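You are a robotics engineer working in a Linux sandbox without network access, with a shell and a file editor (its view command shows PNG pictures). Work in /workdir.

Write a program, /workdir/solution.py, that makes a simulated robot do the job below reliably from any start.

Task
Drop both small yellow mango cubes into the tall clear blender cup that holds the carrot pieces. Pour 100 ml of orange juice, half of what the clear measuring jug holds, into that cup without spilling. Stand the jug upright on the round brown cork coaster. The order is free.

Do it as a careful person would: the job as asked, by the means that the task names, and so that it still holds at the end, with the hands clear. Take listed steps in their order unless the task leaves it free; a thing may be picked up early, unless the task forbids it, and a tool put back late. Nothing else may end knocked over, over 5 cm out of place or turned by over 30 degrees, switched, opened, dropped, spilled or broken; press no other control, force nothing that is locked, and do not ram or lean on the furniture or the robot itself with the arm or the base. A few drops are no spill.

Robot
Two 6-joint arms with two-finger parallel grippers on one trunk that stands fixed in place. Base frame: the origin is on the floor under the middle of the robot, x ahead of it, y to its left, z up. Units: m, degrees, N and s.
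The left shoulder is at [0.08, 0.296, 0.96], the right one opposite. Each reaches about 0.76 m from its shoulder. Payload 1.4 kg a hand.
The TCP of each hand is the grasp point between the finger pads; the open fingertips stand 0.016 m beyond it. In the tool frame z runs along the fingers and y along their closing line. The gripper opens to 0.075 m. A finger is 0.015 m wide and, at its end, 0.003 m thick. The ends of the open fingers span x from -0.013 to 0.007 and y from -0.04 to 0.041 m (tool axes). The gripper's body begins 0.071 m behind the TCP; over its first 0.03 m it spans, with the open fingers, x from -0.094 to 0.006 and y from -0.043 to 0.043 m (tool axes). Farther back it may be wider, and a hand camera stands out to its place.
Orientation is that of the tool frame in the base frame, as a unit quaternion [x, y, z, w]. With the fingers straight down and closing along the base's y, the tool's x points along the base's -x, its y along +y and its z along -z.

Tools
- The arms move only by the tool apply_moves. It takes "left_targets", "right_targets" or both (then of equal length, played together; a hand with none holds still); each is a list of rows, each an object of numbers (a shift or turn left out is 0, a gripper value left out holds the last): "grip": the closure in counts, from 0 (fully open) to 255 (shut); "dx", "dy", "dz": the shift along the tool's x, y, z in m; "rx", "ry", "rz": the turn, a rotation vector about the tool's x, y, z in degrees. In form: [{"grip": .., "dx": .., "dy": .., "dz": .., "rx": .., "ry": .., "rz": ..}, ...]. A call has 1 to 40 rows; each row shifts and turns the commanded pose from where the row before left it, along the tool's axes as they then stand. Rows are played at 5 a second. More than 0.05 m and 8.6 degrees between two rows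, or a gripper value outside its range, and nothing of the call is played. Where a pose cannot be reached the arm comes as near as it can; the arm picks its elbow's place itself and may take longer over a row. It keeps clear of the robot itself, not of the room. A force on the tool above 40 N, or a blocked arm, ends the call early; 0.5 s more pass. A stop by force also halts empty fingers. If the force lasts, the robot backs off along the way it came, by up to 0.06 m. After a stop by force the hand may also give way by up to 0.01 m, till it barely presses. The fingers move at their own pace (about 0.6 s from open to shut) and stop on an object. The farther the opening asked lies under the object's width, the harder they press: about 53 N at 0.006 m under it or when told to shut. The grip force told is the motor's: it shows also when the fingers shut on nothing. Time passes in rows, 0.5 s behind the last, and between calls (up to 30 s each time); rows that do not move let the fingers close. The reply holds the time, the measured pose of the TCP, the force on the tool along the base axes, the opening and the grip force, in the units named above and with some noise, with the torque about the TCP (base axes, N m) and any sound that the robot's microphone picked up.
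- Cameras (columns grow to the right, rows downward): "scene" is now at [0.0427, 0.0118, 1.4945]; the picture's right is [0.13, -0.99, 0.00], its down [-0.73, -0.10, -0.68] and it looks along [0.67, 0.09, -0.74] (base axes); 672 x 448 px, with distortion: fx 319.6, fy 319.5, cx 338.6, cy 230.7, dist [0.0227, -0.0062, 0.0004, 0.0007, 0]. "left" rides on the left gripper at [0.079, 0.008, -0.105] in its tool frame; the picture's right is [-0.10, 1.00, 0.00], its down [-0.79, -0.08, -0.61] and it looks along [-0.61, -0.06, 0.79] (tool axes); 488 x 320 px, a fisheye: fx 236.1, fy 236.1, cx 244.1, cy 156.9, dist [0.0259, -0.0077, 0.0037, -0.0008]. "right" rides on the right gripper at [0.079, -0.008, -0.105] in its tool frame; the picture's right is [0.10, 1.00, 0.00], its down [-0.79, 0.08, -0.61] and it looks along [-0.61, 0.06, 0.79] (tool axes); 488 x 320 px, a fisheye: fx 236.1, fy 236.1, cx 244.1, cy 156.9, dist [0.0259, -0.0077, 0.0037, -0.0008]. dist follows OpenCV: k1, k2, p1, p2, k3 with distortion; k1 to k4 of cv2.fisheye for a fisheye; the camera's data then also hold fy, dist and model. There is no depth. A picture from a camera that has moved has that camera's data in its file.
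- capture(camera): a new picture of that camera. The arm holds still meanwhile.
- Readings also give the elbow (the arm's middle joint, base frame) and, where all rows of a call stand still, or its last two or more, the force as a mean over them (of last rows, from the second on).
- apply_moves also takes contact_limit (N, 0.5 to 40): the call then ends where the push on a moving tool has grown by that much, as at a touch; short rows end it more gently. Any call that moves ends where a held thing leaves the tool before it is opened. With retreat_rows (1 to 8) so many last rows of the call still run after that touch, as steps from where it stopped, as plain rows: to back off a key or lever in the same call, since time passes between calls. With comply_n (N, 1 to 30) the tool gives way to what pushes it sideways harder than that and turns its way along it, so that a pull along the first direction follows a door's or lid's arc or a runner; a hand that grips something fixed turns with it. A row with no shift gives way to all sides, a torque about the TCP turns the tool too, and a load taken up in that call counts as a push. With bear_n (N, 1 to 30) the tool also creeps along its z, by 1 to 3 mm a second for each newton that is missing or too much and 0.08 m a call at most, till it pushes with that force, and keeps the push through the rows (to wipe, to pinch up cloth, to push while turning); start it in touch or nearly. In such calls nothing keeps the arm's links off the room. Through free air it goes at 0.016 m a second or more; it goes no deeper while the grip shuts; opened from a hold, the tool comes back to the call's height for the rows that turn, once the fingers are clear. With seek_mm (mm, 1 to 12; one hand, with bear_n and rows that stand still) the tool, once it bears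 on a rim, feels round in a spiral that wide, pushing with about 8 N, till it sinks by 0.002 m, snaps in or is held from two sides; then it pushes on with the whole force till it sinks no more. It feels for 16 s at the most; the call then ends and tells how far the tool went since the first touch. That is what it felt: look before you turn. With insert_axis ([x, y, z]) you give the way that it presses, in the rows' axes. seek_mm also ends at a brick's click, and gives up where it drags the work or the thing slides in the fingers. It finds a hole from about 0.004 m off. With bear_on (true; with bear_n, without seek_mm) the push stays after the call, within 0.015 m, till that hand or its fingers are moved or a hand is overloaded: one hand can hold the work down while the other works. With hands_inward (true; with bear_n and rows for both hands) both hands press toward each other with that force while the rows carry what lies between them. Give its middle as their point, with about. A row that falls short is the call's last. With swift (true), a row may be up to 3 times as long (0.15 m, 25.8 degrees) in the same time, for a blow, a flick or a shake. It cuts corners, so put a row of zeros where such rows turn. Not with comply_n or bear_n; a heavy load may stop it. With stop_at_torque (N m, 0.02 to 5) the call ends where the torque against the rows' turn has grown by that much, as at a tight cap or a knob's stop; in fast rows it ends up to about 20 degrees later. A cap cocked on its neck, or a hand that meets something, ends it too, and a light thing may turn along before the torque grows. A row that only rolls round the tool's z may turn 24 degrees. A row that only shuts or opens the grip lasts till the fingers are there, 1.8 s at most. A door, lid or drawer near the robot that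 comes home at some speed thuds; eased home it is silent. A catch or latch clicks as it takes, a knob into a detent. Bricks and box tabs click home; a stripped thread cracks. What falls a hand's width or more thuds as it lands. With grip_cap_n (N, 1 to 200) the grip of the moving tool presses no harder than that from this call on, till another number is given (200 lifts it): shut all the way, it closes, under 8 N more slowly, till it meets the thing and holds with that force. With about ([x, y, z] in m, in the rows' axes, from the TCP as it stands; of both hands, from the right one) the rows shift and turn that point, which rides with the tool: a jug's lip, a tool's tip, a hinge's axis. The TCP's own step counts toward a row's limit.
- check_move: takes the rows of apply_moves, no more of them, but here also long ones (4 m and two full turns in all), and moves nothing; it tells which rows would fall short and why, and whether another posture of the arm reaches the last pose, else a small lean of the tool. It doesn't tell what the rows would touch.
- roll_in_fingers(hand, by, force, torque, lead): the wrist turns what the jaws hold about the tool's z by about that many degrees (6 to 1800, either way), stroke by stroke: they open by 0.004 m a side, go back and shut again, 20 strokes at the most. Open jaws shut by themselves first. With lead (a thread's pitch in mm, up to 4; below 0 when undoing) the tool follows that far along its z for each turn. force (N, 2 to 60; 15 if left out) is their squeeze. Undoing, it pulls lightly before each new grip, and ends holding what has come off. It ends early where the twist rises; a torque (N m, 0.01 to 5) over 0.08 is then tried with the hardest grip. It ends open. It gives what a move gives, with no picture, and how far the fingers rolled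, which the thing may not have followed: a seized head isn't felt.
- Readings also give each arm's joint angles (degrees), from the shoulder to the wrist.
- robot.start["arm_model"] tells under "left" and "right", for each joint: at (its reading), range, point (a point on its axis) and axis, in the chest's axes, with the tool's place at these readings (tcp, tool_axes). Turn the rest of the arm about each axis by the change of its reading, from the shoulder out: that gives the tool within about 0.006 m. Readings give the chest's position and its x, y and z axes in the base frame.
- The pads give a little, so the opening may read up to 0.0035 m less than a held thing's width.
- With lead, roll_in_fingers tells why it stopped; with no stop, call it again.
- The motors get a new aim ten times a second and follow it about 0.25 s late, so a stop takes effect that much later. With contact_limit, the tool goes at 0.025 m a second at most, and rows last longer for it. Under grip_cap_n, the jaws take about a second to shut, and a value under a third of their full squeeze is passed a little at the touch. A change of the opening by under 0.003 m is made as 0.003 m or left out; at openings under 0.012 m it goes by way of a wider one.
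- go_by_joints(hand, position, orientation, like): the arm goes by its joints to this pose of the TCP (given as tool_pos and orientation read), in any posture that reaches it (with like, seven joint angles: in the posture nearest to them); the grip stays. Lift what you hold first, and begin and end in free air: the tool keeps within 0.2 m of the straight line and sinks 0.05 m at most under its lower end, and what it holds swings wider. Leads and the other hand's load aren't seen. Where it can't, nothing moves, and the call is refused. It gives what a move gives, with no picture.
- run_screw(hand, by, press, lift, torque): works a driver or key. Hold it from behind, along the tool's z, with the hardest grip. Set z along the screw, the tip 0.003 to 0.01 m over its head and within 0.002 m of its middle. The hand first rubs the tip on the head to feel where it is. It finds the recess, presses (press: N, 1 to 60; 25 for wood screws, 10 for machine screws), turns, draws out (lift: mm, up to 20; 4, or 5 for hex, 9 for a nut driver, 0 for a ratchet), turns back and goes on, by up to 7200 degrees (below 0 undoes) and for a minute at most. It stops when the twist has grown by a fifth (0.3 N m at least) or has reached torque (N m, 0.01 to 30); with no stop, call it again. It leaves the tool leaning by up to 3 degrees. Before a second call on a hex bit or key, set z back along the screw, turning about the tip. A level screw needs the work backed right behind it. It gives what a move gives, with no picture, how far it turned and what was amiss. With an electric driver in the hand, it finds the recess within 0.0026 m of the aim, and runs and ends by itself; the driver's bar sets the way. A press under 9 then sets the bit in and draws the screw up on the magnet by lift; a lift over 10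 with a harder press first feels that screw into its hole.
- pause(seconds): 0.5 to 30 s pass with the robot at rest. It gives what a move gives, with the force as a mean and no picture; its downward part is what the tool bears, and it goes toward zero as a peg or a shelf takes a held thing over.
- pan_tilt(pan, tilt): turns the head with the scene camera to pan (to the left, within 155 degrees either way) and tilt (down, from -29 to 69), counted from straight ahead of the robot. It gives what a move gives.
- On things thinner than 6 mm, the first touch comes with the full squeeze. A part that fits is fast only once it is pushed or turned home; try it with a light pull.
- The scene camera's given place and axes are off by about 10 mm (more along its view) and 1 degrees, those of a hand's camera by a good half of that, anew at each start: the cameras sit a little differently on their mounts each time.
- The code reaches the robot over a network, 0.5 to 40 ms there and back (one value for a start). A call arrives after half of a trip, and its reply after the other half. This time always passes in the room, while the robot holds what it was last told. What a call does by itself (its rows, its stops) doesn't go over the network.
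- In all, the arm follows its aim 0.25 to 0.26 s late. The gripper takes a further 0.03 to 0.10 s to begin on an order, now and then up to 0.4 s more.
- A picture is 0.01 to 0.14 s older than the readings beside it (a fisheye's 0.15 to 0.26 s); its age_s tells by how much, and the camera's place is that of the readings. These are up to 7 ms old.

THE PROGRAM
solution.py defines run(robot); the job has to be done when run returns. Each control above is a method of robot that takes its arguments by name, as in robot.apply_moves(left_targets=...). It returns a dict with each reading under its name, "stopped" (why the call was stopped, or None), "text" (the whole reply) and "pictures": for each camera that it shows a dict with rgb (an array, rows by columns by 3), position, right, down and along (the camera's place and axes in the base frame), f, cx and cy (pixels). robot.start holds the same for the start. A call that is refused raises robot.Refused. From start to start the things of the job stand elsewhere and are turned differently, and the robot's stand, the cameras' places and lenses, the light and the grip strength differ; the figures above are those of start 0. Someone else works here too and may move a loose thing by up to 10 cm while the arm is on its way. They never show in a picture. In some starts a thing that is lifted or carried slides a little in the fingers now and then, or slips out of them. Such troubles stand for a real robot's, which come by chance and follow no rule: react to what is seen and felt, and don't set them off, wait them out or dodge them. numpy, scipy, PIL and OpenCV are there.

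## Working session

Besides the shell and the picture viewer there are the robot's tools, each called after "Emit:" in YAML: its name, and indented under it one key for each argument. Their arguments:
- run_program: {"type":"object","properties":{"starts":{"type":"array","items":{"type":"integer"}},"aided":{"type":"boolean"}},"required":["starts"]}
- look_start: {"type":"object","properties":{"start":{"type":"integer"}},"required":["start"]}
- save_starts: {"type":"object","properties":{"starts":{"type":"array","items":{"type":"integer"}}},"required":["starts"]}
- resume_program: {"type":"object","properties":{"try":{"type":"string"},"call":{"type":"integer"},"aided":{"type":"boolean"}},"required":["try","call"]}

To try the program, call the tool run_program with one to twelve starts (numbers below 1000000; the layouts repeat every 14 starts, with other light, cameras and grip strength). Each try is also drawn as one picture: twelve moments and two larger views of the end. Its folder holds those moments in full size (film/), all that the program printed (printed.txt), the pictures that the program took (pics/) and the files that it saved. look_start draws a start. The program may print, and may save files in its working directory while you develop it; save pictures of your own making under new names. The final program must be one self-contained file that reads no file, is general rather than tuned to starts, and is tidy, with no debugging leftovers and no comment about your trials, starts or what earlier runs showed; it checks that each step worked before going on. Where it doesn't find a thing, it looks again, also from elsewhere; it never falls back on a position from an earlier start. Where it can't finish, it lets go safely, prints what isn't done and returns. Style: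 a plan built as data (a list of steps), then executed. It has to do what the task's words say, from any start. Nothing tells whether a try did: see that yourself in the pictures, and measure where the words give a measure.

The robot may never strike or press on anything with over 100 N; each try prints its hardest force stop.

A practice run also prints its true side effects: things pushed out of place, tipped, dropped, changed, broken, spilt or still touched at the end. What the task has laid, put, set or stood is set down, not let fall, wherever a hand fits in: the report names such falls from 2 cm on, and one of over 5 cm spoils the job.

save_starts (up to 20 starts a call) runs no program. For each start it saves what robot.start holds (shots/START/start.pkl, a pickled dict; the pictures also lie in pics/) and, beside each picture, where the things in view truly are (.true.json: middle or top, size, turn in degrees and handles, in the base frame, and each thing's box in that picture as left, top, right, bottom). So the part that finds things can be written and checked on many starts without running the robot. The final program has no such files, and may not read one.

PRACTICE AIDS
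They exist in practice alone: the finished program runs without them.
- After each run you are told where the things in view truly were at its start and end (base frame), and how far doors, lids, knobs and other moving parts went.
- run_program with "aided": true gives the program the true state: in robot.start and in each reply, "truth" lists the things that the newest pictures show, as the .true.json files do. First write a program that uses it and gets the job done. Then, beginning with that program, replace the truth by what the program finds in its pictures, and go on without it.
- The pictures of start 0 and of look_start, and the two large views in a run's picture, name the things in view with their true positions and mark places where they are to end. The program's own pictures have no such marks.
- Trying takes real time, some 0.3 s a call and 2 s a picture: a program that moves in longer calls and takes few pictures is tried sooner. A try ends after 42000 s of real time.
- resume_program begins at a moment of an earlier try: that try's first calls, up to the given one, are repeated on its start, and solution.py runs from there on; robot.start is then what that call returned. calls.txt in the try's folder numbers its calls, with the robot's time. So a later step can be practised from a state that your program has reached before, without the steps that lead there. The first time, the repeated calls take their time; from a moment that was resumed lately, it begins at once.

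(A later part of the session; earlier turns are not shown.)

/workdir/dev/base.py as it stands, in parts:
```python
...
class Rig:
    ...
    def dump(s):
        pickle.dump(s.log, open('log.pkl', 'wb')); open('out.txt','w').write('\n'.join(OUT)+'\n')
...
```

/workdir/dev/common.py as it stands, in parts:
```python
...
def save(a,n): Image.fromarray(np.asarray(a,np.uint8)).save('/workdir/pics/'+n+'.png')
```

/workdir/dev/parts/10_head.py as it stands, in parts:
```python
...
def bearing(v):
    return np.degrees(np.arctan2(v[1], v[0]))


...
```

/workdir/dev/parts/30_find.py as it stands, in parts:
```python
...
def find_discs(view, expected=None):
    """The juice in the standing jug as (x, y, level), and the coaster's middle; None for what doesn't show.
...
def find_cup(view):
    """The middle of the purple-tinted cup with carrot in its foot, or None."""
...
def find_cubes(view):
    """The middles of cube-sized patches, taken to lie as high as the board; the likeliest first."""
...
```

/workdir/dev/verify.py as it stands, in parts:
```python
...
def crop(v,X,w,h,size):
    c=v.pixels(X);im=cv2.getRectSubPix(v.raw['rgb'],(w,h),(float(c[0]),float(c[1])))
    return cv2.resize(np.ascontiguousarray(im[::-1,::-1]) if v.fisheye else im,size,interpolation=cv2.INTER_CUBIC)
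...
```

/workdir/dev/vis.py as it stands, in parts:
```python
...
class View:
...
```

```bash
cd /workdir/dev; cat parts/30_find.py
```

```text
# ---------------------------------------------------------------- finding things

CUP_SHAPE = [(.001, .026), (.025, .0327), (.06, .0388), (.165, .0408), (.1914, .04)]    # tinted part: height, radius
CUP_POINTS = np.concatenate([ring(r, z) for z, r in CUP_SHAPE])
SCALE = [(z, np.arange(-111, -100, 2.5)) for z in (.0525, .081, .1085)]        # the jug's red marks: height, azimuths
SCALE += [(z, np.r_[-111:-94:2.5, -91.5:end]) for z, end in ((.037, -77), (.067, -77), (.095, -77), (.1215, -68))]
MARKS = np.concatenate([(jug_r(z) + .002) * toward(azimuths) + z * UP for z, azimuths in SCALE])
RIM = (jug_r(JUG_H) + .001) * toward(np.arange(-156, 157, 3.)) + JUG_H * UP
HELD = np.array([.001, .0015, .006, .09, .03, .03, .06])        # spreads for find_rim
STANDING = np.array([.004, .002, .001, .003, .003, .003, .04])
BLOCK = np.array([[side * x, y, z] for side in (1, -1)      # a mango piece: two sides slope up to a ridge along y
                  for x, y, z in ((9.8, 9.1, -8.7), (9.8, -9.1, -8.7), (3, 7, 6.3), (3, -7.3, 10))]) / 1000
ROUNDING = .0015                                            # how far its rounded edges stand out from those corners
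IN_REACH = (GRID[..., 0] < .86) & (np.abs(GRID[..., 1]) < .7)


def summits(score, count, apart):
    """The highest separate peaks of a plan image, as counter points."""
    score, found = score * IN_REACH, []
    while len(found) < count and score.max() > 0:
        found.append(GRID.reshape(-1, 3)[score.argmax()])
        score = score * (norm(GRID - found[-1], axis=-1) > apart)
    return found


def disc_mean(image, outer, inner=0.):
    n = int(outer / CELL)
    r = np.hypot(*np.mgrid[-n:n + 1, -n:n + 1]) * CELL
    kernel = ((r <= outer) & (r >= inner)).astype(np.float32)
    return cv2.filter2D(image.astype(np.float32), -1, kernel / kernel.sum())


def juice_ml(level, up=UP):
    """What the jug holds under a level; the level is measured along up, given in the jug's frame."""
    z = JUG_FLOOR + (np.arange(2000) + .5) / 2000 * (JUG_H - JUG_FLOOR)
    c = np.clip((level - z * up[2]) / (norm(up[:2]) + 1e-4) / jug_r(z), -1, 1)
    return 1e6 * (JUG_H - JUG_FLOOR) * np.mean(jug_r(z) ** 2 * (np.arccos(-c) + c * np.sqrt(1 - c * c)))


def juice_level(ml, up=UP):
    return brentq(lambda level: juice_ml(level, up) - ml, -.16, .16)


def juice_points(level, up=UP):
    """The wetted part of the wall, in the jug's frame."""
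    foot, top = ring(jug_r(JUG_FLOOR), JUG_FLOOR, 120), ring(jug_r(JUG_H), JUG_H, 120)
    wet = (level - foot @ up) / ((top - foot) @ up)
    keep = wet >= min(0, np.sort(wet)[-9])
    foot, rise = foot[keep], ((top - foot) * np.clip(wet, 0, 1)[:, None])[keep]
    return np.concatenate([foot + k * rise for k in (0, .25, .5, .75, 1)])


def standing_juice(x, foot=TABLE):
    return np.r_[ring(jug_r(JUG_FLOOR), JUG_FLOOR), ring(jug_r(x[2]), x[2])] + at(x, foot)


def juicy(view):
    """Warmth, with the glare of a lamp on the juice counted in."""
    glare = ndimage.binary_opening(view.rgb.min(2) > 215, np.ones((4, 4)))
    return np.maximum(view.warm, .65 * blur(glare.astype(np.float32), .8))


def fit_juice(views, guess, foot=TABLE, reaches=(8, 4, 2.5)):
    return fit_outline([(v, juicy(v)) for v in views], lambda x: standing_juice(x, foot), guess, [.04] * 3, reaches)


def fit_coaster(views, guess, reaches=(8, 4, 2.5)):
    disc = np.r_[ring(COASTER_R, TABLE + .001), ring(COASTER_R, TABLE + COASTER_H)]
    x, seen = fit_outline([(v, v.warm) for v in views], lambda y: disc * [y[2], y[2], 1] + at(y, 0), at(guess, 1),
                          [.04, .04, .007], reaches)
    return x[:2], seen


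def find_discs(view, expected=None):
    """The juice in the standing jug as (x, y, level), and the coaster's middle; None for what doesn't show.

    Where the juice is expected less of its outline will do, as the coaster's rim may run into it.
    """
    tan = view.plan(((juicy(view) > .25) & (np.abs(view.tint + .02) < .07)).astype(np.float32), TABLE + .012)
    juices, coasters = [(.75 if view.fisheye else .58, None)], [(.7, None)]
    for p in summits(disc_mean(tan, .054) - disc_mean(tan, .08, .064) - .25, 6, .07):
        x, seen = fit_juice([view], at(p, .025))
        inside = view.pixels(np.r_[ring(.025, JUG_FLOOR), ring(.04, JUG_FLOOR)] + at(x, TABLE))
        warmth, tint = np.percentile(sample(view.warm, inside), 80), np.median(sample(view.tint, inside))
        if warmth > .63 and -.06 < tint < .025 and .006 < x[2] < .05:
            juices.append((seen + .2 * (expected is not None and norm(x - expected) < .03), x))
        elif .38 < warmth < .63 and -.04 < tint < -.005:
            x, seen = fit_coaster([view], p)
            coasters.append((seen, x))
    return [max(fits, key=lambda fit: fit[0])[1] for fits in (juices, coasters)]


def mark_contrast(view, points, up):
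    """How well a red stroke, narrow along up, shows at these points: from -1 to 1."""
    tint = blur(view.tint, .5)
    on, over, under = (sample(tint, view.pixels(points + k * up)) for k in (0, .0055, -.0055))
    calm = np.exp(-((over - under) / .05) ** 2) * (1 - sample(view.hidden, view.pixels(points)))
    return np.tanh((on - (over + under) / 2) / .04) * calm


def find_handle(views, place, foot=TABLE):
    """The way the jug's handle points, read off its scale, and by how much that beats any other way."""
    yaws, sizes = np.arange(0, 360, 1.), np.arange(.96, 1.06, .015)
    points = np.array([MARKS @ spin(UP, yaw).T for yaw in yaws])
    outward = points * [1, 1, 0] / norm(points[..., :2], axis=-1, keepdims=True)
    points, score = sizes[:, None, None, None] * points + at(place, foot), 0
    for view in views:
        ray = points - view.T[:3, 3]
        facing = np.abs((ray * outward).sum(-1)) / norm(ray[..., :2], axis=-1)
        score = score + (mark_contrast(view, points, UP) * np.minimum(1.5 * facing, 1)).mean(-1)
    score = ndimage.gaussian_filter1d(score, 1.5, mode='wrap').max(0)
    best = yaws[score.argmax()]
    return wrap(best), score.max() - score[np.abs(wrap(yaws - best)) > 45].max()


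def find_rim(view, guess, grip, spread, over_rim=.002):
    """The jug's pose near a guess, from its rim and scale seen close up; and how well they show.

    The spread tells how far it may have shifted (out, along, up) and turned at the grip, and turned on its own axis.
    The grip lies on the wall, or by over_rim above it at most.
    """
    light, up = np.log(view.rgb[..., 0] + 10), guess[:3, 2]
    out = grip - guess[:3, 3] - up * (up @ (grip - guess[:3, 3]))
    axes = np.array([out / norm(out), np.cross(up, out) / norm(out), up])
    dice = np.random.default_rng(0)

    def poses(x):
        x = x * spread
        lean = Rotation.from_rotvec(x[:, 3:6] @ axes).as_matrix()
        R = lean @ guess[:3, :3] @ Rotation.from_rotvec(x[:, 6:] * UP).as_matrix()
        return R, grip + x[:, :3] @ axes + lean @ (guess[:3, 3] - grip)

    def rate(x, soft):
        R, origin = poses(x)
        rim, marks = (points @ R.transpose(0, 2, 1) + origin[:, None] for points in (RIM, MARKS))
        over, under = (view.pixels(rim + k * R[:, None, :, 2]) for k in (.0007 * soft, -.0007 * soft))
        step = sum(np.tanh((sample(image, over) - sample(image, under)) / size)
                   for image, size in ((blur(light, .7 * soft), .06), (blur(view.tint, .7 * soft), .008)))
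        step = step * (1 - sample(view.hidden, over)) * (1 - sample(view.hidden, under))
        loose = np.maximum(((grip - origin) * R[:, :, 2]).sum(1) - JUG_H - over_rim, 0)
        return step.mean(1) + mark_contrast(view, marks, R[:, None, :, 2]).mean(1) - 100 * loose

    crowd = np.r_[dice.normal(size=(1500, 7)), .25 * dice.normal(size=(300, 7))]
    for soft in np.maximum(np.geomspace(5, .7, 32), 1.2):
        best = crowd[np.argsort(.006 * (crowd ** 2).sum(1) - rate(crowd, soft))[:30]]
        a, b, c = best[dice.integers(30, size=(3, 220))]
        crowd = np.r_[best, a + .5 * (b - c) + .01 * dice.normal(size=a.shape)]
    (R,), (origin,) = poses(best[:1])
    return pose(R, origin), rate(best[:1], 1.2)[0]


def measure_juice(view, jug, ml):
    """From the outline of the juice in a held jug: the ml, how far the jug is off its place, and the share seen."""
    middle = put(jug, .05 * UP)

    def moved(x):
        R = rot(x[4:])
        return pose(R @ jug[:3, :3], middle + x[1:4] + R @ (jug[:3, 3] - middle))

    def shape(x):
        return put(moved(x), juice_points(x[0], moved(x)[2, :3]))

    orange = blur(view.rgb[..., 0] - view.rgb[..., 2], .6) / 150
    x, seen = fit_outline([(view, orange)], shape, [juice_level(ml, jug[2, :3])] + [0] * 6,
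                          np.repeat([.02, .004, .008], [1, 3, 3]), (14, 7, 3, 2.5))
    return juice_ml(x[0], moved(x)[2, :3]), x[1:4], seen


def fit_cup(views, guess, reaches=(8, 4, 2.5)):
    sights = [(v, np.clip(blur(v.tint, .7), 0, .06)) for v in views]
    x, seen = fit_outline(sights, lambda y: CUP_POINTS * [y[2], y[2], 1] + at(y, TABLE), at(guess, 1),
                          [.04] * 3, reaches, .004)
    return x[:2], seen


def find_cup(view):
    """The middle of the purple-tinted cup with carrot in its foot, or None."""
    purple = ((view.tint > .018) & (view.hidden == 0)).astype(np.float32)
    glass = purple * (view.warm < .2)
    carrot = ((view.tint > .05) & (view.warm > .4)).astype(np.float32)
    score = disc_mean(view.plan(carrot, TABLE + .04), .024) * disc_mean(view.plan(purple, TABLE + .01), .024)
    score *= disc_mean(view.plan(glass, TABLE + .15), .04)
    score *= 1 - disc_mean(view.plan(purple, TABLE + .01), .06, .04)
    fits = [fit_cup([view], p) for p in summits(score - .05, 3, .08)]
    return next((x for x, seen in fits if seen > .4), None)


def mango_coloured(view):
    return ndimage.binary_opening((view.tint < -.07) & (view.warm > .5), np.ones((2, 2)))


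def yellow_blobs(view):
    """Patches of mango colour: the direction to each one's middle, and the angle that it spans."""
    r, g, b = np.moveaxis(view.rgb, 2, 0)
    yellow, blobs = mango_coloured(view), []
    for outline in cv2.findContours(yellow.astype(np.uint8), cv2.RETR_EXTERNAL, cv2.CHAIN_APPROX_SIMPLE)[0]:
        patch = cv2.fillConvexPoly(np.zeros(yellow.shape, np.uint8), cv2.convexHull(outline), 1) > 0
        own = patch & yellow
        if own.sum() >= max(12, .7 * patch.sum()) and np.median((g - b)[own] / np.maximum(r - b, 1)[own]) < .76:
            middle = np.argwhere(patch).mean(0)[::-1]
            ray, right, down = view.rays([middle, middle + [1, 0], middle + [0, 1]])
            blobs.append((view.T[:3, :3] @ ray, np.sqrt(patch.sum() * norm(np.cross(right - ray, down - ray)))))
    return blobs


def find_cubes(view):
    """The middles of cube-sized patches, taken to lie as high as the board; the likeliest first."""
    eye, found = view.T[:3, 3], []
    for ray, angle in yellow_blobs(view):
        far = (BOARD + CUBE / 2 - eye[2]) / min(ray[2], -1e-3)
        if .6 < angle * far / CUBE < 1.6 and IN_REACH[cell(eye + far * ray)]:
            found.append((abs(angle * far - 1.1 * CUBE), eye + far * ray))
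    return [p for _, p in sorted(found, key=lambda item: item[0])]


def sight_cube(view, guess, within):
    """The planes (normal, offset) through the camera that graze a cube-sized yellow patch near a guess, or None."""
    _, g, b = np.moveaxis(blur(view.rgb, .6), 2, 0)
    yellow = np.minimum((g - b) / (g + b + 20), .45) * (view.tint < .1)
    mask = ndimage.binary_opening((yellow > .29) & (view.tint < .05), np.ones((3, 3)))
    scale = view.f[0] / norm(guess - view.T[:3, 3])
    size, uv = CUBE * scale * CELL, np.moveaxis(np.indices(mask.shape)[::-1], 0, -1)
    score = disc_mean(mask, .55 * size) - disc_mean(mask, 1.1 * size, .75 * size)
    score *= norm(uv - view.pixels(guess), axis=-1) < within * scale
    if score.max() < .5:
        return None
    middle = uv.reshape(-1, 2)[score.argmax()]
    patches = ndimage.label(mask & (norm(uv - middle, axis=-1) < .8 * CUBE * scale))[0]
    edge = find_edges(view, yellow, uv[patches == np.bincount(patches[patches > 0]).argmax()], 3, .015)[0]
    if len(edge) < 40:
        return None
    out = toward(np.arange(0, 360, 7.5))[:, :2]
    edge, along = edge[(edge @ out.T).argmax(0)], out[:, ::-1] * [-1, 1]
    normals = np.cross(view.rays(edge + along), view.rays(edge - along)) @ view.T[:3, :3].T
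    normals /= norm(normals, axis=1)[:, None]
    return np.c_[normals, normals @ view.T[:3, 3]]


def fit_block(planes, eye, guess):
    """The pose of the piece that these planes graze and that lies on the ray from eye to guess, or None."""
    faces = np.eye(3), spin([0, 1, 0], 112), spin([0, 1, 0], -112), spin([1, 0, 0], 96), spin([1, 0, 0], -96)
    stands = np.array([spin(UP, yaw) @ R for R in faces for yaw in range(0, 360, 5)])
    corners, ray = BLOCK @ stands.transpose(0, 2, 1), (guess - eye) / norm(guess - eye)
    across, low = np.eye(3) - np.outer(ray, ray), corners[..., 2].min(1) - ROUNDING
    rows = np.r_[np.c_[planes[:, :3], np.ones(len(planes))], np.c_[across, np.zeros(3)], [[0, 0, 0, 1], [0, 0, 1, 0]]]
    offsets = np.c_[planes[:, 3] - (corners @ planes[:, :3].T).max(1),
                    np.tile([*across @ eye, ROUNDING], (len(low), 1))]
    weight, rest = np.r_[np.ones(len(planes)), 2.5, 2.5, 2.5, 3, .1], BOARD
    for _ in range(3):
        wanted = np.c_[offsets, rest - low]
        fits = wanted * weight @ np.linalg.pinv(rows * weight[:, None]).T
        off = np.abs(wanted - fits @ rows.T)[:, :len(planes)]
        best = (np.minimum(off, .0015).mean(1) * np.where(stands[:, 2, 2] > .9, 1, 1.2)).argmin()
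        foot = fits[best, 2] + low[best]
        rest = min((TABLE, BOARD), key=lambda z: abs(z - foot))
        weight[:len(planes)], weight[-1] = 1 / np.hypot(1, off[best] / .0015), 3 if abs(rest - foot) < .007 else .1
    middle = fits[best, :3]
    miss = off[best].mean() + .1 * norm(across @ (middle - eye))
    return pose(stands[best], middle) if miss < .0016 and TABLE < middle[2] < TABLE + .08 else None


def cell(X):
    """The plan's indices of points."""
    ij = np.round((X[..., :2] - GRID[0, 0, :2]) / CELL).astype(int)
    return tuple(np.moveaxis(np.clip(ij, 0, np.array(GRID.shape[:2]) - 1), -1, 0))
```

```bash
cd /workdir; python3 -c "
from PIL import Image
d='runs/072_start85/pics/'
a=[Image.open(d+n) for n in ('215_scene.png','242_scene.png','277_scene.png')]
b=[Image.open(d+n).rotate(180) for n in ('236_left.png','245_right.png','247_right.png','249_right.png','253_right.png','265_left.png','272_right.png','274_left.png')]
im=Image.new('RGB',(488*4,448+640))
for i in range(3): im.paste(a[i].crop((170,110,500,340)).resize((643,448),Image.LANCZOS),(650*i,0))
for i in range(8): im.paste(b[i],(488*(i%4),448+320*(i//4)))
im.save('pics/z.png')"; sed -n 175,215p runs/072_start85/calls.txt | tr '\n' ';'
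```

```text
175 270.8 s apply_moves;176 270.8 s capture;177 272.9 s apply_moves;178 274.0 s apply_moves;179 275.2 s apply_moves;180 276.3 s apply_moves;181 277.6 s apply_moves;182 279.2 s apply_moves;183 280.3 s apply_moves;184 282.2 s apply_moves;185 288.0 s apply_moves;186 288.0 s capture;187 289.1 s capture;188 292.5 s apply_moves;189 295.9 s apply_moves;190 296.0 s capture;191 299.3 s apply_moves;192 299.4 s capture;193 306.0 s apply_moves;194 311.7 s apply_moves;195 313.1 s apply_moves;196 313.1 s capture;197 314.0 s capture;198 314.1 s capture;199 315.8 s apply_moves;200 316.9 s apply_moves;201 318.5 s apply_moves;202 318.5 s capture;203 320.1 s apply_moves;204 322.4 s apply_moves;205 324.4 s apply_moves;206 324.4 s capture;207 328.1 s apply_moves;208 329.2 s apply_moves;209 331.2 s apply_moves;210 336.6 s apply_moves;211 336.6 s capture;212 337.6 s capture;213 340.6 s apply_moves;214 340.7 s capture;215 344.0 s apply_moves;
```

View /workdir/pics/z.png

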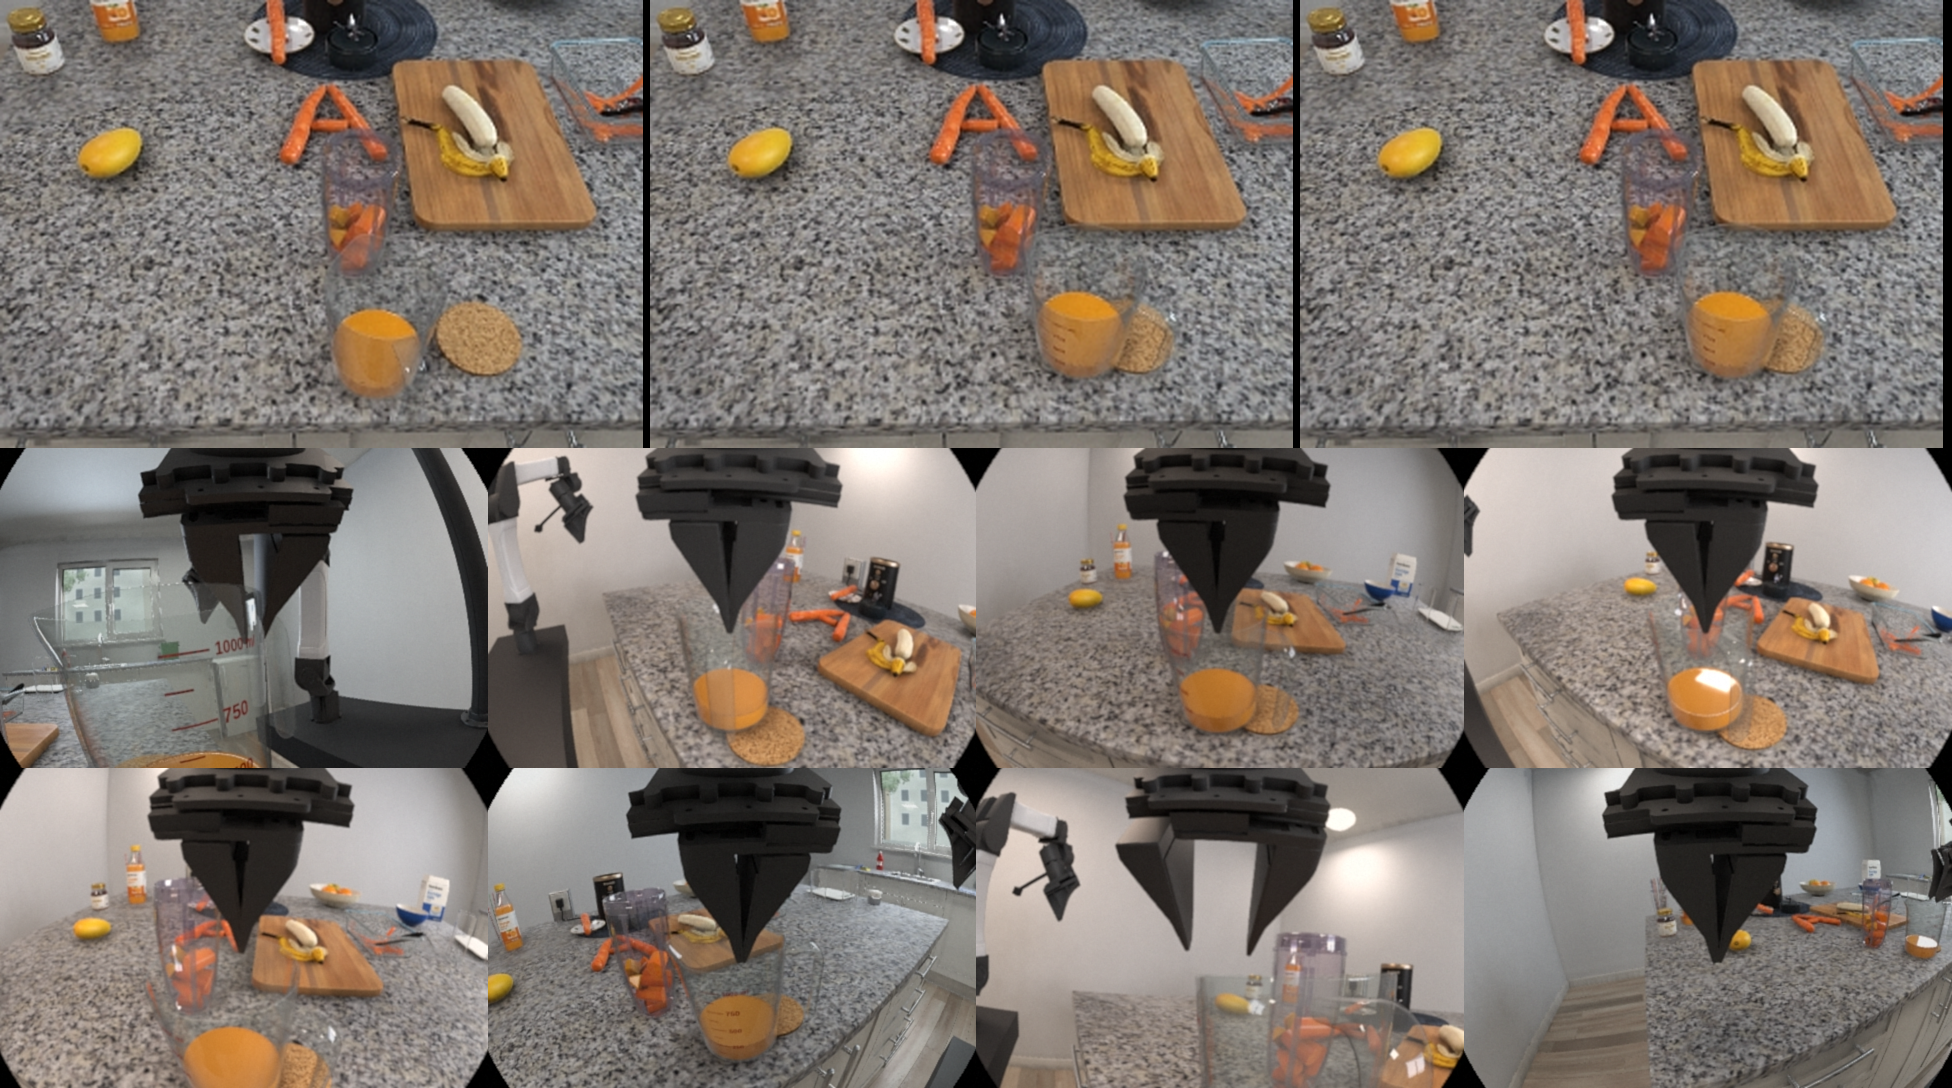

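```bash
cd /workdir/dev; cat common.py; cat runs 2>/dev/null; cat ../runs/071_start79/pics/014_scene.json 2>/dev/null | head -30; cat > moved.py <<'EOF'
from lab import *
from PIL import Image
from multiprocessing import Pool
def load(f):
    j=json.load(open(f[:-4]+'.json')); j['rgb']=np.array(Image.open(f).convert('RGB')); return View(j)
def one(d):
    fs=sorted(glob.glob(d+'/pics/*_scene.png'))[1:]
    out=[]
    for f in fs:
        v=load(f)
        if abs(bearing(v.told[:3,2]))>5: continue
        c=find_cup(v); j,k=find_discs(v)
        out.append((f[-13:-10],c,j,k,find_cubes(v)))
    return d,out
if __name__=='__main__':
    ds=[d for r in ('046','048','049','054','059','071','043','044','045','029','030','024','025') for d in sorted(glob.glob(f'/workdir/runs/{r}_*'))]
    with Pool(4) as p: res=p.map(one,ds)
    pickle.dump(res,open('moved.pkl','wb'))
    for d,out in res:
        def track(i):
            P=[(o[0],o[i][:2]) for o in out if o[i] is not None]
            return [(b[0],int(norm(b[1]-a[1])*1e3)) for a,b in zip(P,P[1:]) if norm(b[1]-a[1])>.008]
        first=out[0][4] if out else []
        new=[(o[0],(p[:2]*1e3).round().tolist()) for o in out for p in o[4] if all(norm(p-q)>.008 for q in first) and (o[1] is None or norm(p[:2]-o[1])>.09)]
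        print(d[-12:],len(out),'cup',track(1),'jug',track(2),'coaster',track(3),'cubes',new[:3])
EOF
nproc; timeout 570 python3 moved.py 2>&1 | tail -90
```

```text
import json,pickle,numpy as np,cv2
from PIL import Image
def start(s): return pickle.load(open(f'/workdir/shots/{s}/start.pkl','rb'))
def truth(s,cam='scene'): return json.load(open(f'/workdir/shots/{s}/pics/000_{cam}.true.json'))['things']
def thing(t,n): return [o for o in t if o['name']==n]
def project(p,X):
    X=np.atleast_2d(np.asarray(X,float))-np.array(p['position'])
    x,y,z=X@np.array(p['right']),X@np.array(p['down']),X@np.array(p['along'])
    d=p['dist']
    if p['model']=='fisheye':
        r=np.hypot(x,y);th=np.arctan2(r,z);t2=th*th
        td=th*(1+t2*(d[0]+t2*(d[1]+t2*(d[2]+t2*d[3]))))
        s=td/np.maximum(r,1e-9);u,v=x*s,y*s
    else:
        x=x/z;y=y/z;r2=x*x+y*y;k=1+r2*(d[0]+r2*(d[1]+r2*d[4]))
        u=x*k+2*d[2]*x*y+d[3]*(r2+2*x*x);v=y*k+d[2]*(r2+2*y*y)+2*d[3]*x*y
    return np.stack([p['f']*u+p['cx'],p['fy']*v+p['cy']],-1)
def tile(ims,n):
    h=max(i.shape[0] for i in ims);w=max(i.shape[1] for i in ims)
    out=np.zeros((h*((len(ims)+n-1)//n),w*n,3),np.uint8)
    for k,i in enumerate(ims):
        if i.ndim==2:i=np.dstack([i]*3)
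        out[k//n*h:k//n*h+i.shape[0],k%n*w:k%n*w+i.shape[1]]=i
    return out
def save(a,n): Image.fromarray(np.asarray(a,np.uint8)).save('/workdir/pics/'+n+'.png')
{"position": [0.0428, 0.0001, 1.4935], "right": [0.0011, -1.0, 0.0], "down": [-0.7437, -0.0008, -0.6685], "along": [0.6685, 0.0007, -0.7437], "f": 334.1, "cx": 338.6, "cy": 230.7, "fy": 334.0, "dist": [0.0227, -0.0062, 0.0004, 0.0007, 0], "model": "radial", "age_s": 0.082}2
/046_start37 0 cup [] jug [] coaster [] cubes []
/046_start38 0 cup [] jug [] coaster [] cubes []
/046_start39 0 cup [] jug [] coaster [] cubes []
/046_start41 0 cup [] jug [] coaster [] cubes []
/046_start44 0 cup [] jug [] coaster [] cubes []
/046_start49 0 cup [] jug [] coaster [] cubes []
/048_start51 0 cup [] jug [] coaster [] cubes []
/048_start52 0 cup [] jug [] coaster [] cubes []
/048_start53 0 cup [] jug [] coaster [] cubes []
/048_start54 0 cup [] jug [] coaster [] cubes []
/048_start55 0 cup [] jug [] coaster [] cubes []
/048_start56 0 cup [] jug [] coaster [] cubes []
/048_start57 0 cup [] jug [] coaster [] cubes []
/049_start58 0 cup [] jug [] coaster [] cubes []
/049_start59 0 cup [] jug [] coaster [] cubes []
/049_start60 0 cup [] jug [] coaster [] cubes []
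/049_start61 0 cup [] jug [] coaster [] cubes []
/049_start62 0 cup [] jug [] coaster [] cubes []
/049_start63 0 cup [] jug [] coaster [] cubes []
/049_start64 0 cup [] jug [] coaster [] cubes []
/054_start65 0 cup [] jug [] coaster [] cubes []
/054_start66 0 cup [] jug [] coaster [] cubes []
/054_start67 0 cup [] jug [] coaster [] cubes []
/054_start68 0 cup [] jug [] coaster [] cubes []
/054_start69 0 cup [] jug [] coaster [] cubes []
/054_start70 0 cup [] jug [] coaster [] cubes []
/054_start71 0 cup [] jug [] coaster [] cubes []
/059_start72 0 cup [] jug [] coaster [] cubes []
/059_start73 0 cup [] jug [] coaster [] cubes []
/059_start74 0 cup [] jug [] coaster [] cubes []
/059_start75 0 cup [] jug [] coaster [] cubes []
/059_start76 0 cup [] jug [] coaster [] cubes []
/059_start77 0 cup [] jug [] coaster [] cubes []
/059_start78 0 cup [] jug [] coaster [] cubes []
/071_start79 11 cup [] jug [('186', 360)] coaster [] cubes [('050', [781.0, -4.0]), ('091', [779.0, -3.0]), ('173', [446.0, -219.0])]
/071_start80 14 cup [] jug [('131', 137), ('218', 401)] coaster [] cubes [('131', [391.0, 186.0]), ('132', [392.0, 186.0])]
/071_start81 11 cup [] jug [('183', 451)] coaster [] cubes []
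/071_start82 14 cup [] jug [('137', 131), ('225', 226)] coaster [] cubes []
/071_start83 14 cup [] jug [('127', 152), ('206', 322), ('219', 19)] coaster [] cubes [('127', [476.0, 136.0]), ('128', [476.0, 136.0])]
/071_start84 23 cup [] jug [('112', 10), ('157', 415), ('183', 11), ('256', 306), ('341', 171)] coaster [] cubes [('040', [636.0, -169.0]), ('329', [681.0, -225.0]), ('341', [447.0, -38.0])]
/071_start85 16 cup [] jug [('201', 384), ('243', 25)] coaster [] cubes [('089', [716.0, -168.0]), ('089', [773.0, -44.0]), ('175', [764.0, -171.0])]
/043_start40 0 cup [] jug [] coaster [] cubes []
/043_start43 0 cup [] jug [] coaster [] cubes []
/043_start46 0 cup [] jug [] coaster [] cubes []
/043_start48 0 cup [] jug [] coaster [] cubes []
/044_start40 0 cup [] jug [] coaster [] cubes []
/044_start43 0 cup [] jug [] coaster [] cubes []
/044_start46 0 cup [] jug [] coaster [] cubes []
/044_start48 0 cup [] jug [] coaster [] cubes []
/045_start40 0 cup [] jug [] coaster [] cubes []
/045_start43 0 cup [] jug [] coaster [] cubes []
/045_start46 0 cup [] jug [] coaster [] cubes []
/045_start48 0 cup [] jug [] coaster [] cubes []
/029_start37 0 cup [] jug [] coaster [] cubes []
/029_start38 0 cup [] jug [] coaster [] cubes []
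/029_start42 0 cup [] jug [] coaster [] cubes []
/029_start43 0 cup [] jug [] coaster [] cubes []
/029_start44 0 cup [] jug [] coaster [] cubes []
/030_start39 0 cup [] jug [] coaster [] cubes []
/030_start40 0 cup [] jug [] coaster [] cubes []
/030_start41 0 cup [] jug [] coaster [] cubes []
/030_start45 0 cup [] jug [] coaster [] cubes []
/030_start46 0 cup [] jug [] coaster [] cubes []
/030_start47 0 cup [] jug [] coaster [] cubes []
/030_start48 0 cup [] jug [] coaster [] cubes []
/030_start49 0 cup [] jug [] coaster [] cubes []
/030_start50 0 cup [] jug [] coaster [] cubes []
/024_start13 0 cup [] jug [] coaster [] cubes []
/024_start22 0 cup [] jug [] coaster [] cubes []
/024_start23 0 cup [] jug [] coaster [] cubes []
/024_start32 0 cup [] jug [] coaster [] cubes []
/025_start25 0 cup [] jug [] coaster [] cubes []
/025_start26 0 cup [] jug [] coaster [] cubes []
/025_start27 0 cup [] jug [] coaster [] cubes []
/025_start31 0 cup [] jug [] coaster [] cubes []
/025_start33 0 cup [] jug [] coaster [] cubes []
/025_start34 0 cup [] jug [] coaster [] cubes []
/025_start35 0 cup [] jug [] coaster [] cubes []
/025_start36 0 cup [] jug [] coaster [] cubes []
```

```bash
cd /workdir; md5sum solution.py dev/old/solution_final_f.py; cat dev/parts/*.py | md5sum; ls runs/059_start72 runs/059_start72/pics | head; df -h /workdir | tail -1; python3 -c "
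from PIL import Image
a=[Image.open(f'runs/071_start{s}/pics/{n}_scene.png') for s,n in ((84,'014'),(84,'040'),(85,'014'),(85,'089'))]
im=Image.new('RGB',(1344,896))
for i in range(4): im.paste(a[i].crop((200,60,536,284)).resize((672,448),Image.LANCZOS),(672*(i%2),448*(i//2)))
im.save('pics/z.png')"
```

```text
ce8573faa86d7486fee9fa086e05bd23  solution.py
ce8573faa86d7486fee9fa086e05bd23  dev/old/solution_final_f.py
ce8573faa86d7486fee9fa086e05bd23  -
runs/059_start72:
calls.txt
film.png
printed.txt
solution.py
/dev/vda        252G  3.4G   78G   5% /ls: cannot access 'runs/059_start72/pics': No such file or directory
```

View /workdir/pics/z.png

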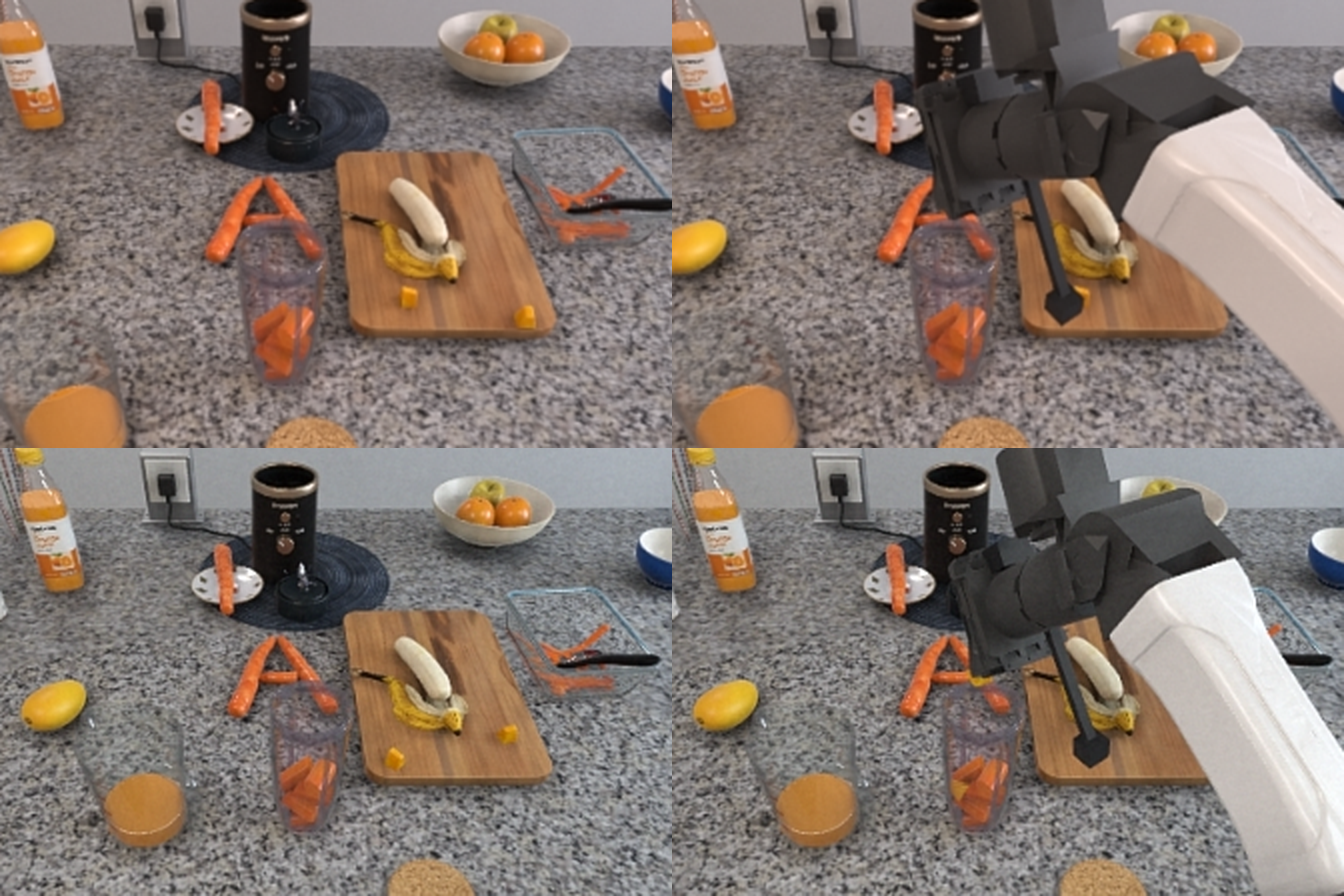

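```bash
cd /workdir; ls runs/072_start79/pics | grep png | tr '\n' ' '; echo; ls runs/072_start81/pics | grep png | tr '\n' ' '; cat dev/tcup2.py
```

```text
000_left.png 000_right.png 000_scene.png 001_left.png 003_left.png 005_left.png 006_right.png 009_right.png 011_right.png 013_scene.png 014_scene.png 018_right.png 020_scene.png 022_right.png 028_right.png 055_right.png 056_scene.png 063_scene.png 066_right.png 069_right.png 097_right.png 098_scene.png 100_scene.png 104_right.png 105_scene.png 112_scene.png 113_scene.png 114_scene.png 118_left.png 120_left.png 125_left.png 126_scene.png 127_right.png 130_scene.png 131_scene.png 134_left.png 137_left.png 141_left.png 142_scene.png 143_right.png 147_left.png 153_left.png 155_left.png 159_left.png 170_scene.png 171_scene.png 174_left.png 176_left.png 182_left.png 183_scene.png 184_right.png 187_left.png 192_left.png 195_left.png 198_left.png 207_scene.png 208_scene.png 211_left.png 213_left.png 218_left.png 219_scene.png 220_right.png 226_left.png 231_left.png 234_left.png 239_left.png 240_right.png 241_scene.png 245_left.png 249_left.png 260_scene.png 261_scene.png 263_right.png 265_right.png 270_left.png 271_scene.png 272_right.png 275_left.png 281_left.png 283_left.png 288_left.png 289_right.png 290_scene.png 294_left.png 297_left.png 305_scene.png 306_scene.png 308_right.png 310_right.png 314_left.png 315_scene.png 316_right.png 320_left.png 324_left.png 326_left.png 330_left.png 331_right.png 340_left.png 341_right.png 347_left.png 348_right.png 350_right.png 355_right.png 357_right.png 359_right.png 361_right.png 363_right.png 365_left.png 366_right.png 368_right.png 373_scene.png 374_left.png 379_left.png 389_scene.png 
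000_left.png 000_right.png 000_scene.png 001_left.png 003_left.png 005_left.png 006_right.png 009_right.png 011_right.png 013_scene.png 014_scene.png 018_right.png 021_right.png 072_scene.png 076_right.png 078_scene.png 081_right.png 087_right.png 106_right.png 107_scene.png 114_scene.png 116_right.png 121_right.png 143_right.png 144_scene.png 146_scene.png 149_right.png 150_scene.png 157_scene.png 158_scene.png 159_scene.png 162_left.png 165_left.png 171_right.png 172_scene.png 173_left.png 176_scene.png 177_scene.png 179_left.png 181_left.png 187_right.png 188_scene.png 189_left.png 192_right.png 196_right.png 201_right.png 202_left.png 203_scene.png 207_right.png 210_right.png 218_scene.png 219_scene.png 220_left.png 222_left.png 224_right.png 226_right.png 229_scene.png 232_scene.png 234_scene.png 235_scene.png 236_left.png 238_left.png 240_right.png 242_right.png 245_scene.png 248_scene.png 250_scene.png 251_scene.png 252_left.png 254_left.png 256_scene.png 258_left.png 260_left.png 267_right.png 268_scene.png 269_left.png 273_right.png 280_right.png 283_scene.png 284_right.png 288_right.png 291_right.png 301_scene.png 302_scene.png 303_left.png 305_left.png 307_right.png 309_right.png 312_scene.png 315_scene.png 317_scene.png 318_scene.png 319_left.png 321_left.png 323_right.png 325_right.png 328_scene.png 331_scene.png 333_scene.png 334_scene.png 335_left.png 337_left.png 339_right.png 341_right.png 344_scene.png 347_scene.png 349_scene.png 350_scene.png 351_left.png 353_left.png 355_right.png 357_right.png 360_scene.png 363_scene.png 365_scene.png 366_scene.png 367_left.png 369_left.png 371_right.png 373_right.png 376_scene.png 379_scene.png from lab import *
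from PIL import Image
def raw(p):
    d=json.load(open(p[:-3]+'json'));d['rgb']=np.array(Image.open(p).convert('RGB'));return d
run,s,upto=sys.argv[1],int(sys.argv[2]),int(sys.argv[3])
files=[p for p in sorted(glob.glob(f'/workdir/runs/{run}/pics/*.png')) if '/000_' not in p]
class Fake:
    start=start(s)
    def capture(self,camera):
        p=files.pop(0);assert camera in p.split('/')[-1],(camera,p);return {'pictures':{camera:raw(p)}}
    def pan_tilt(self,**k):pass
Arm.follow=lambda *a,**k:None
job=Job(Fake());job.calibrate()
job.cup_view=job.overview();job.cup=find_cup(job.cup_view);print('cup',job.cup*1000)
while files and int(files[0].split('/')[-1][:3])<=upto:
    name=files[0].split('/')[-1]
    if 'scene' in name: files.pop(0);continue
    arm=job.arms['right' in name];v=arm.snap();ok=arm.place(v)
    if ok: arm.learn(v)
    place,seen=fit_cup([v],job.cup,(8,4,2.5))
    if seen>.1 and int(name[:3])>140: print(name,'located',bool(ok),0 if v.ties is None else len(v.ties[0]),'cup off',(place-job.cup)*1000,'seen %.2f'%seen)
```

```bash
cd /workdir; python3 -c "
from PIL import Image
d='runs/072_start79/pics/'
a=[Image.open(d+n) for n in ('240_right.png','241_scene.png','289_right.png','290_scene.png','331_right.png','341_right.png')]
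a=[i.rotate(180).resize((683,448),Image.LANCZOS) if i.size[0]==488 else i for i in a]
im=Image.new('RGB',(683*2,448*3))
for i in range(6): im.paste(a[i],(683*(i%2),448*(i//2)))
im.save('pics/z.png')"; cd dev; ls ../shots/79 2>/dev/null
```

```text
(no output)
```

View /workdir/pics/z.png

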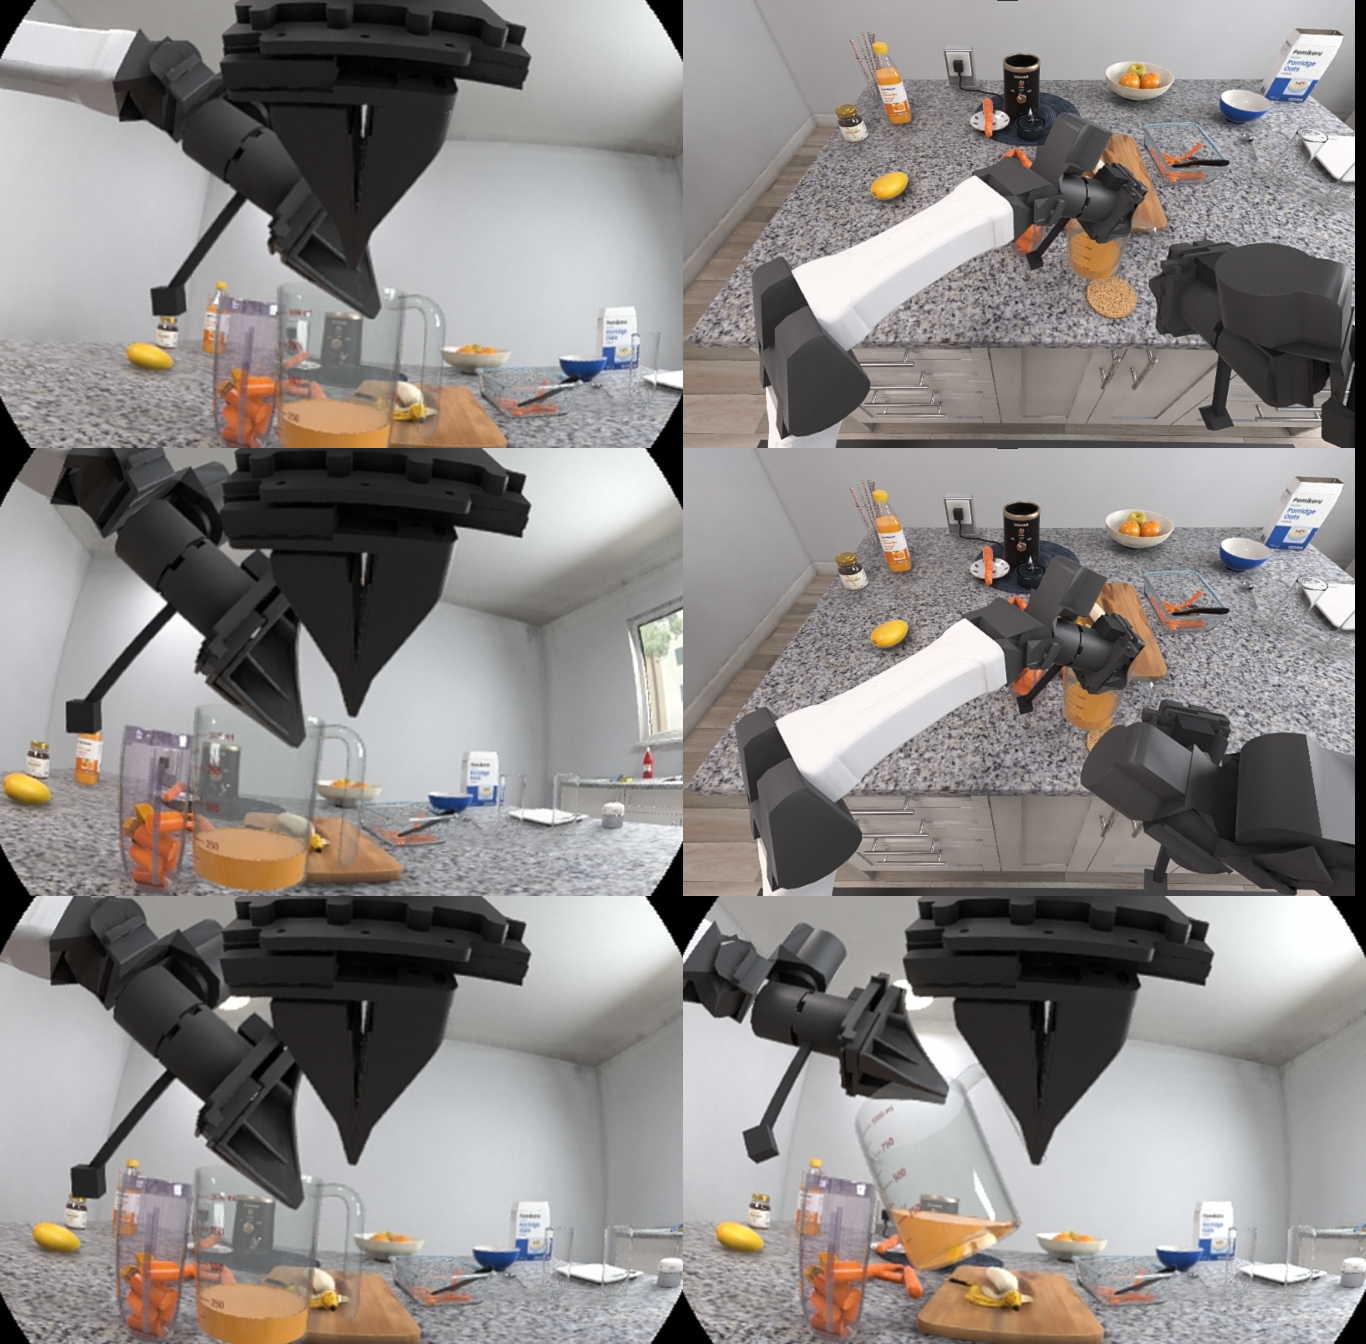

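Emit:
save_starts:
  starts: [79,80,81,83,84,85]

```text
shots/79: start.pkl, pics/000_scene.true.json, pics/000_right.true.json, pics/000_left.true.json
shots/80: start.pkl, pics/000_scene.true.json, pics/000_right.true.json, pics/000_left.true.json
shots/81: start.pkl, pics/000_scene.true.json, pics/000_right.true.json, pics/000_left.true.json
shots/83: start.pkl, pics/000_scene.true.json, pics/000_right.true.json, pics/000_left.true.json
shots/84: start.pkl, pics/000_scene.true.json, pics/000_right.true.json, pics/000_left.true.json
shots/85: start.pkl, pics/000_scene.true.json, pics/000_right.true.json, pics/000_left.true.json
```

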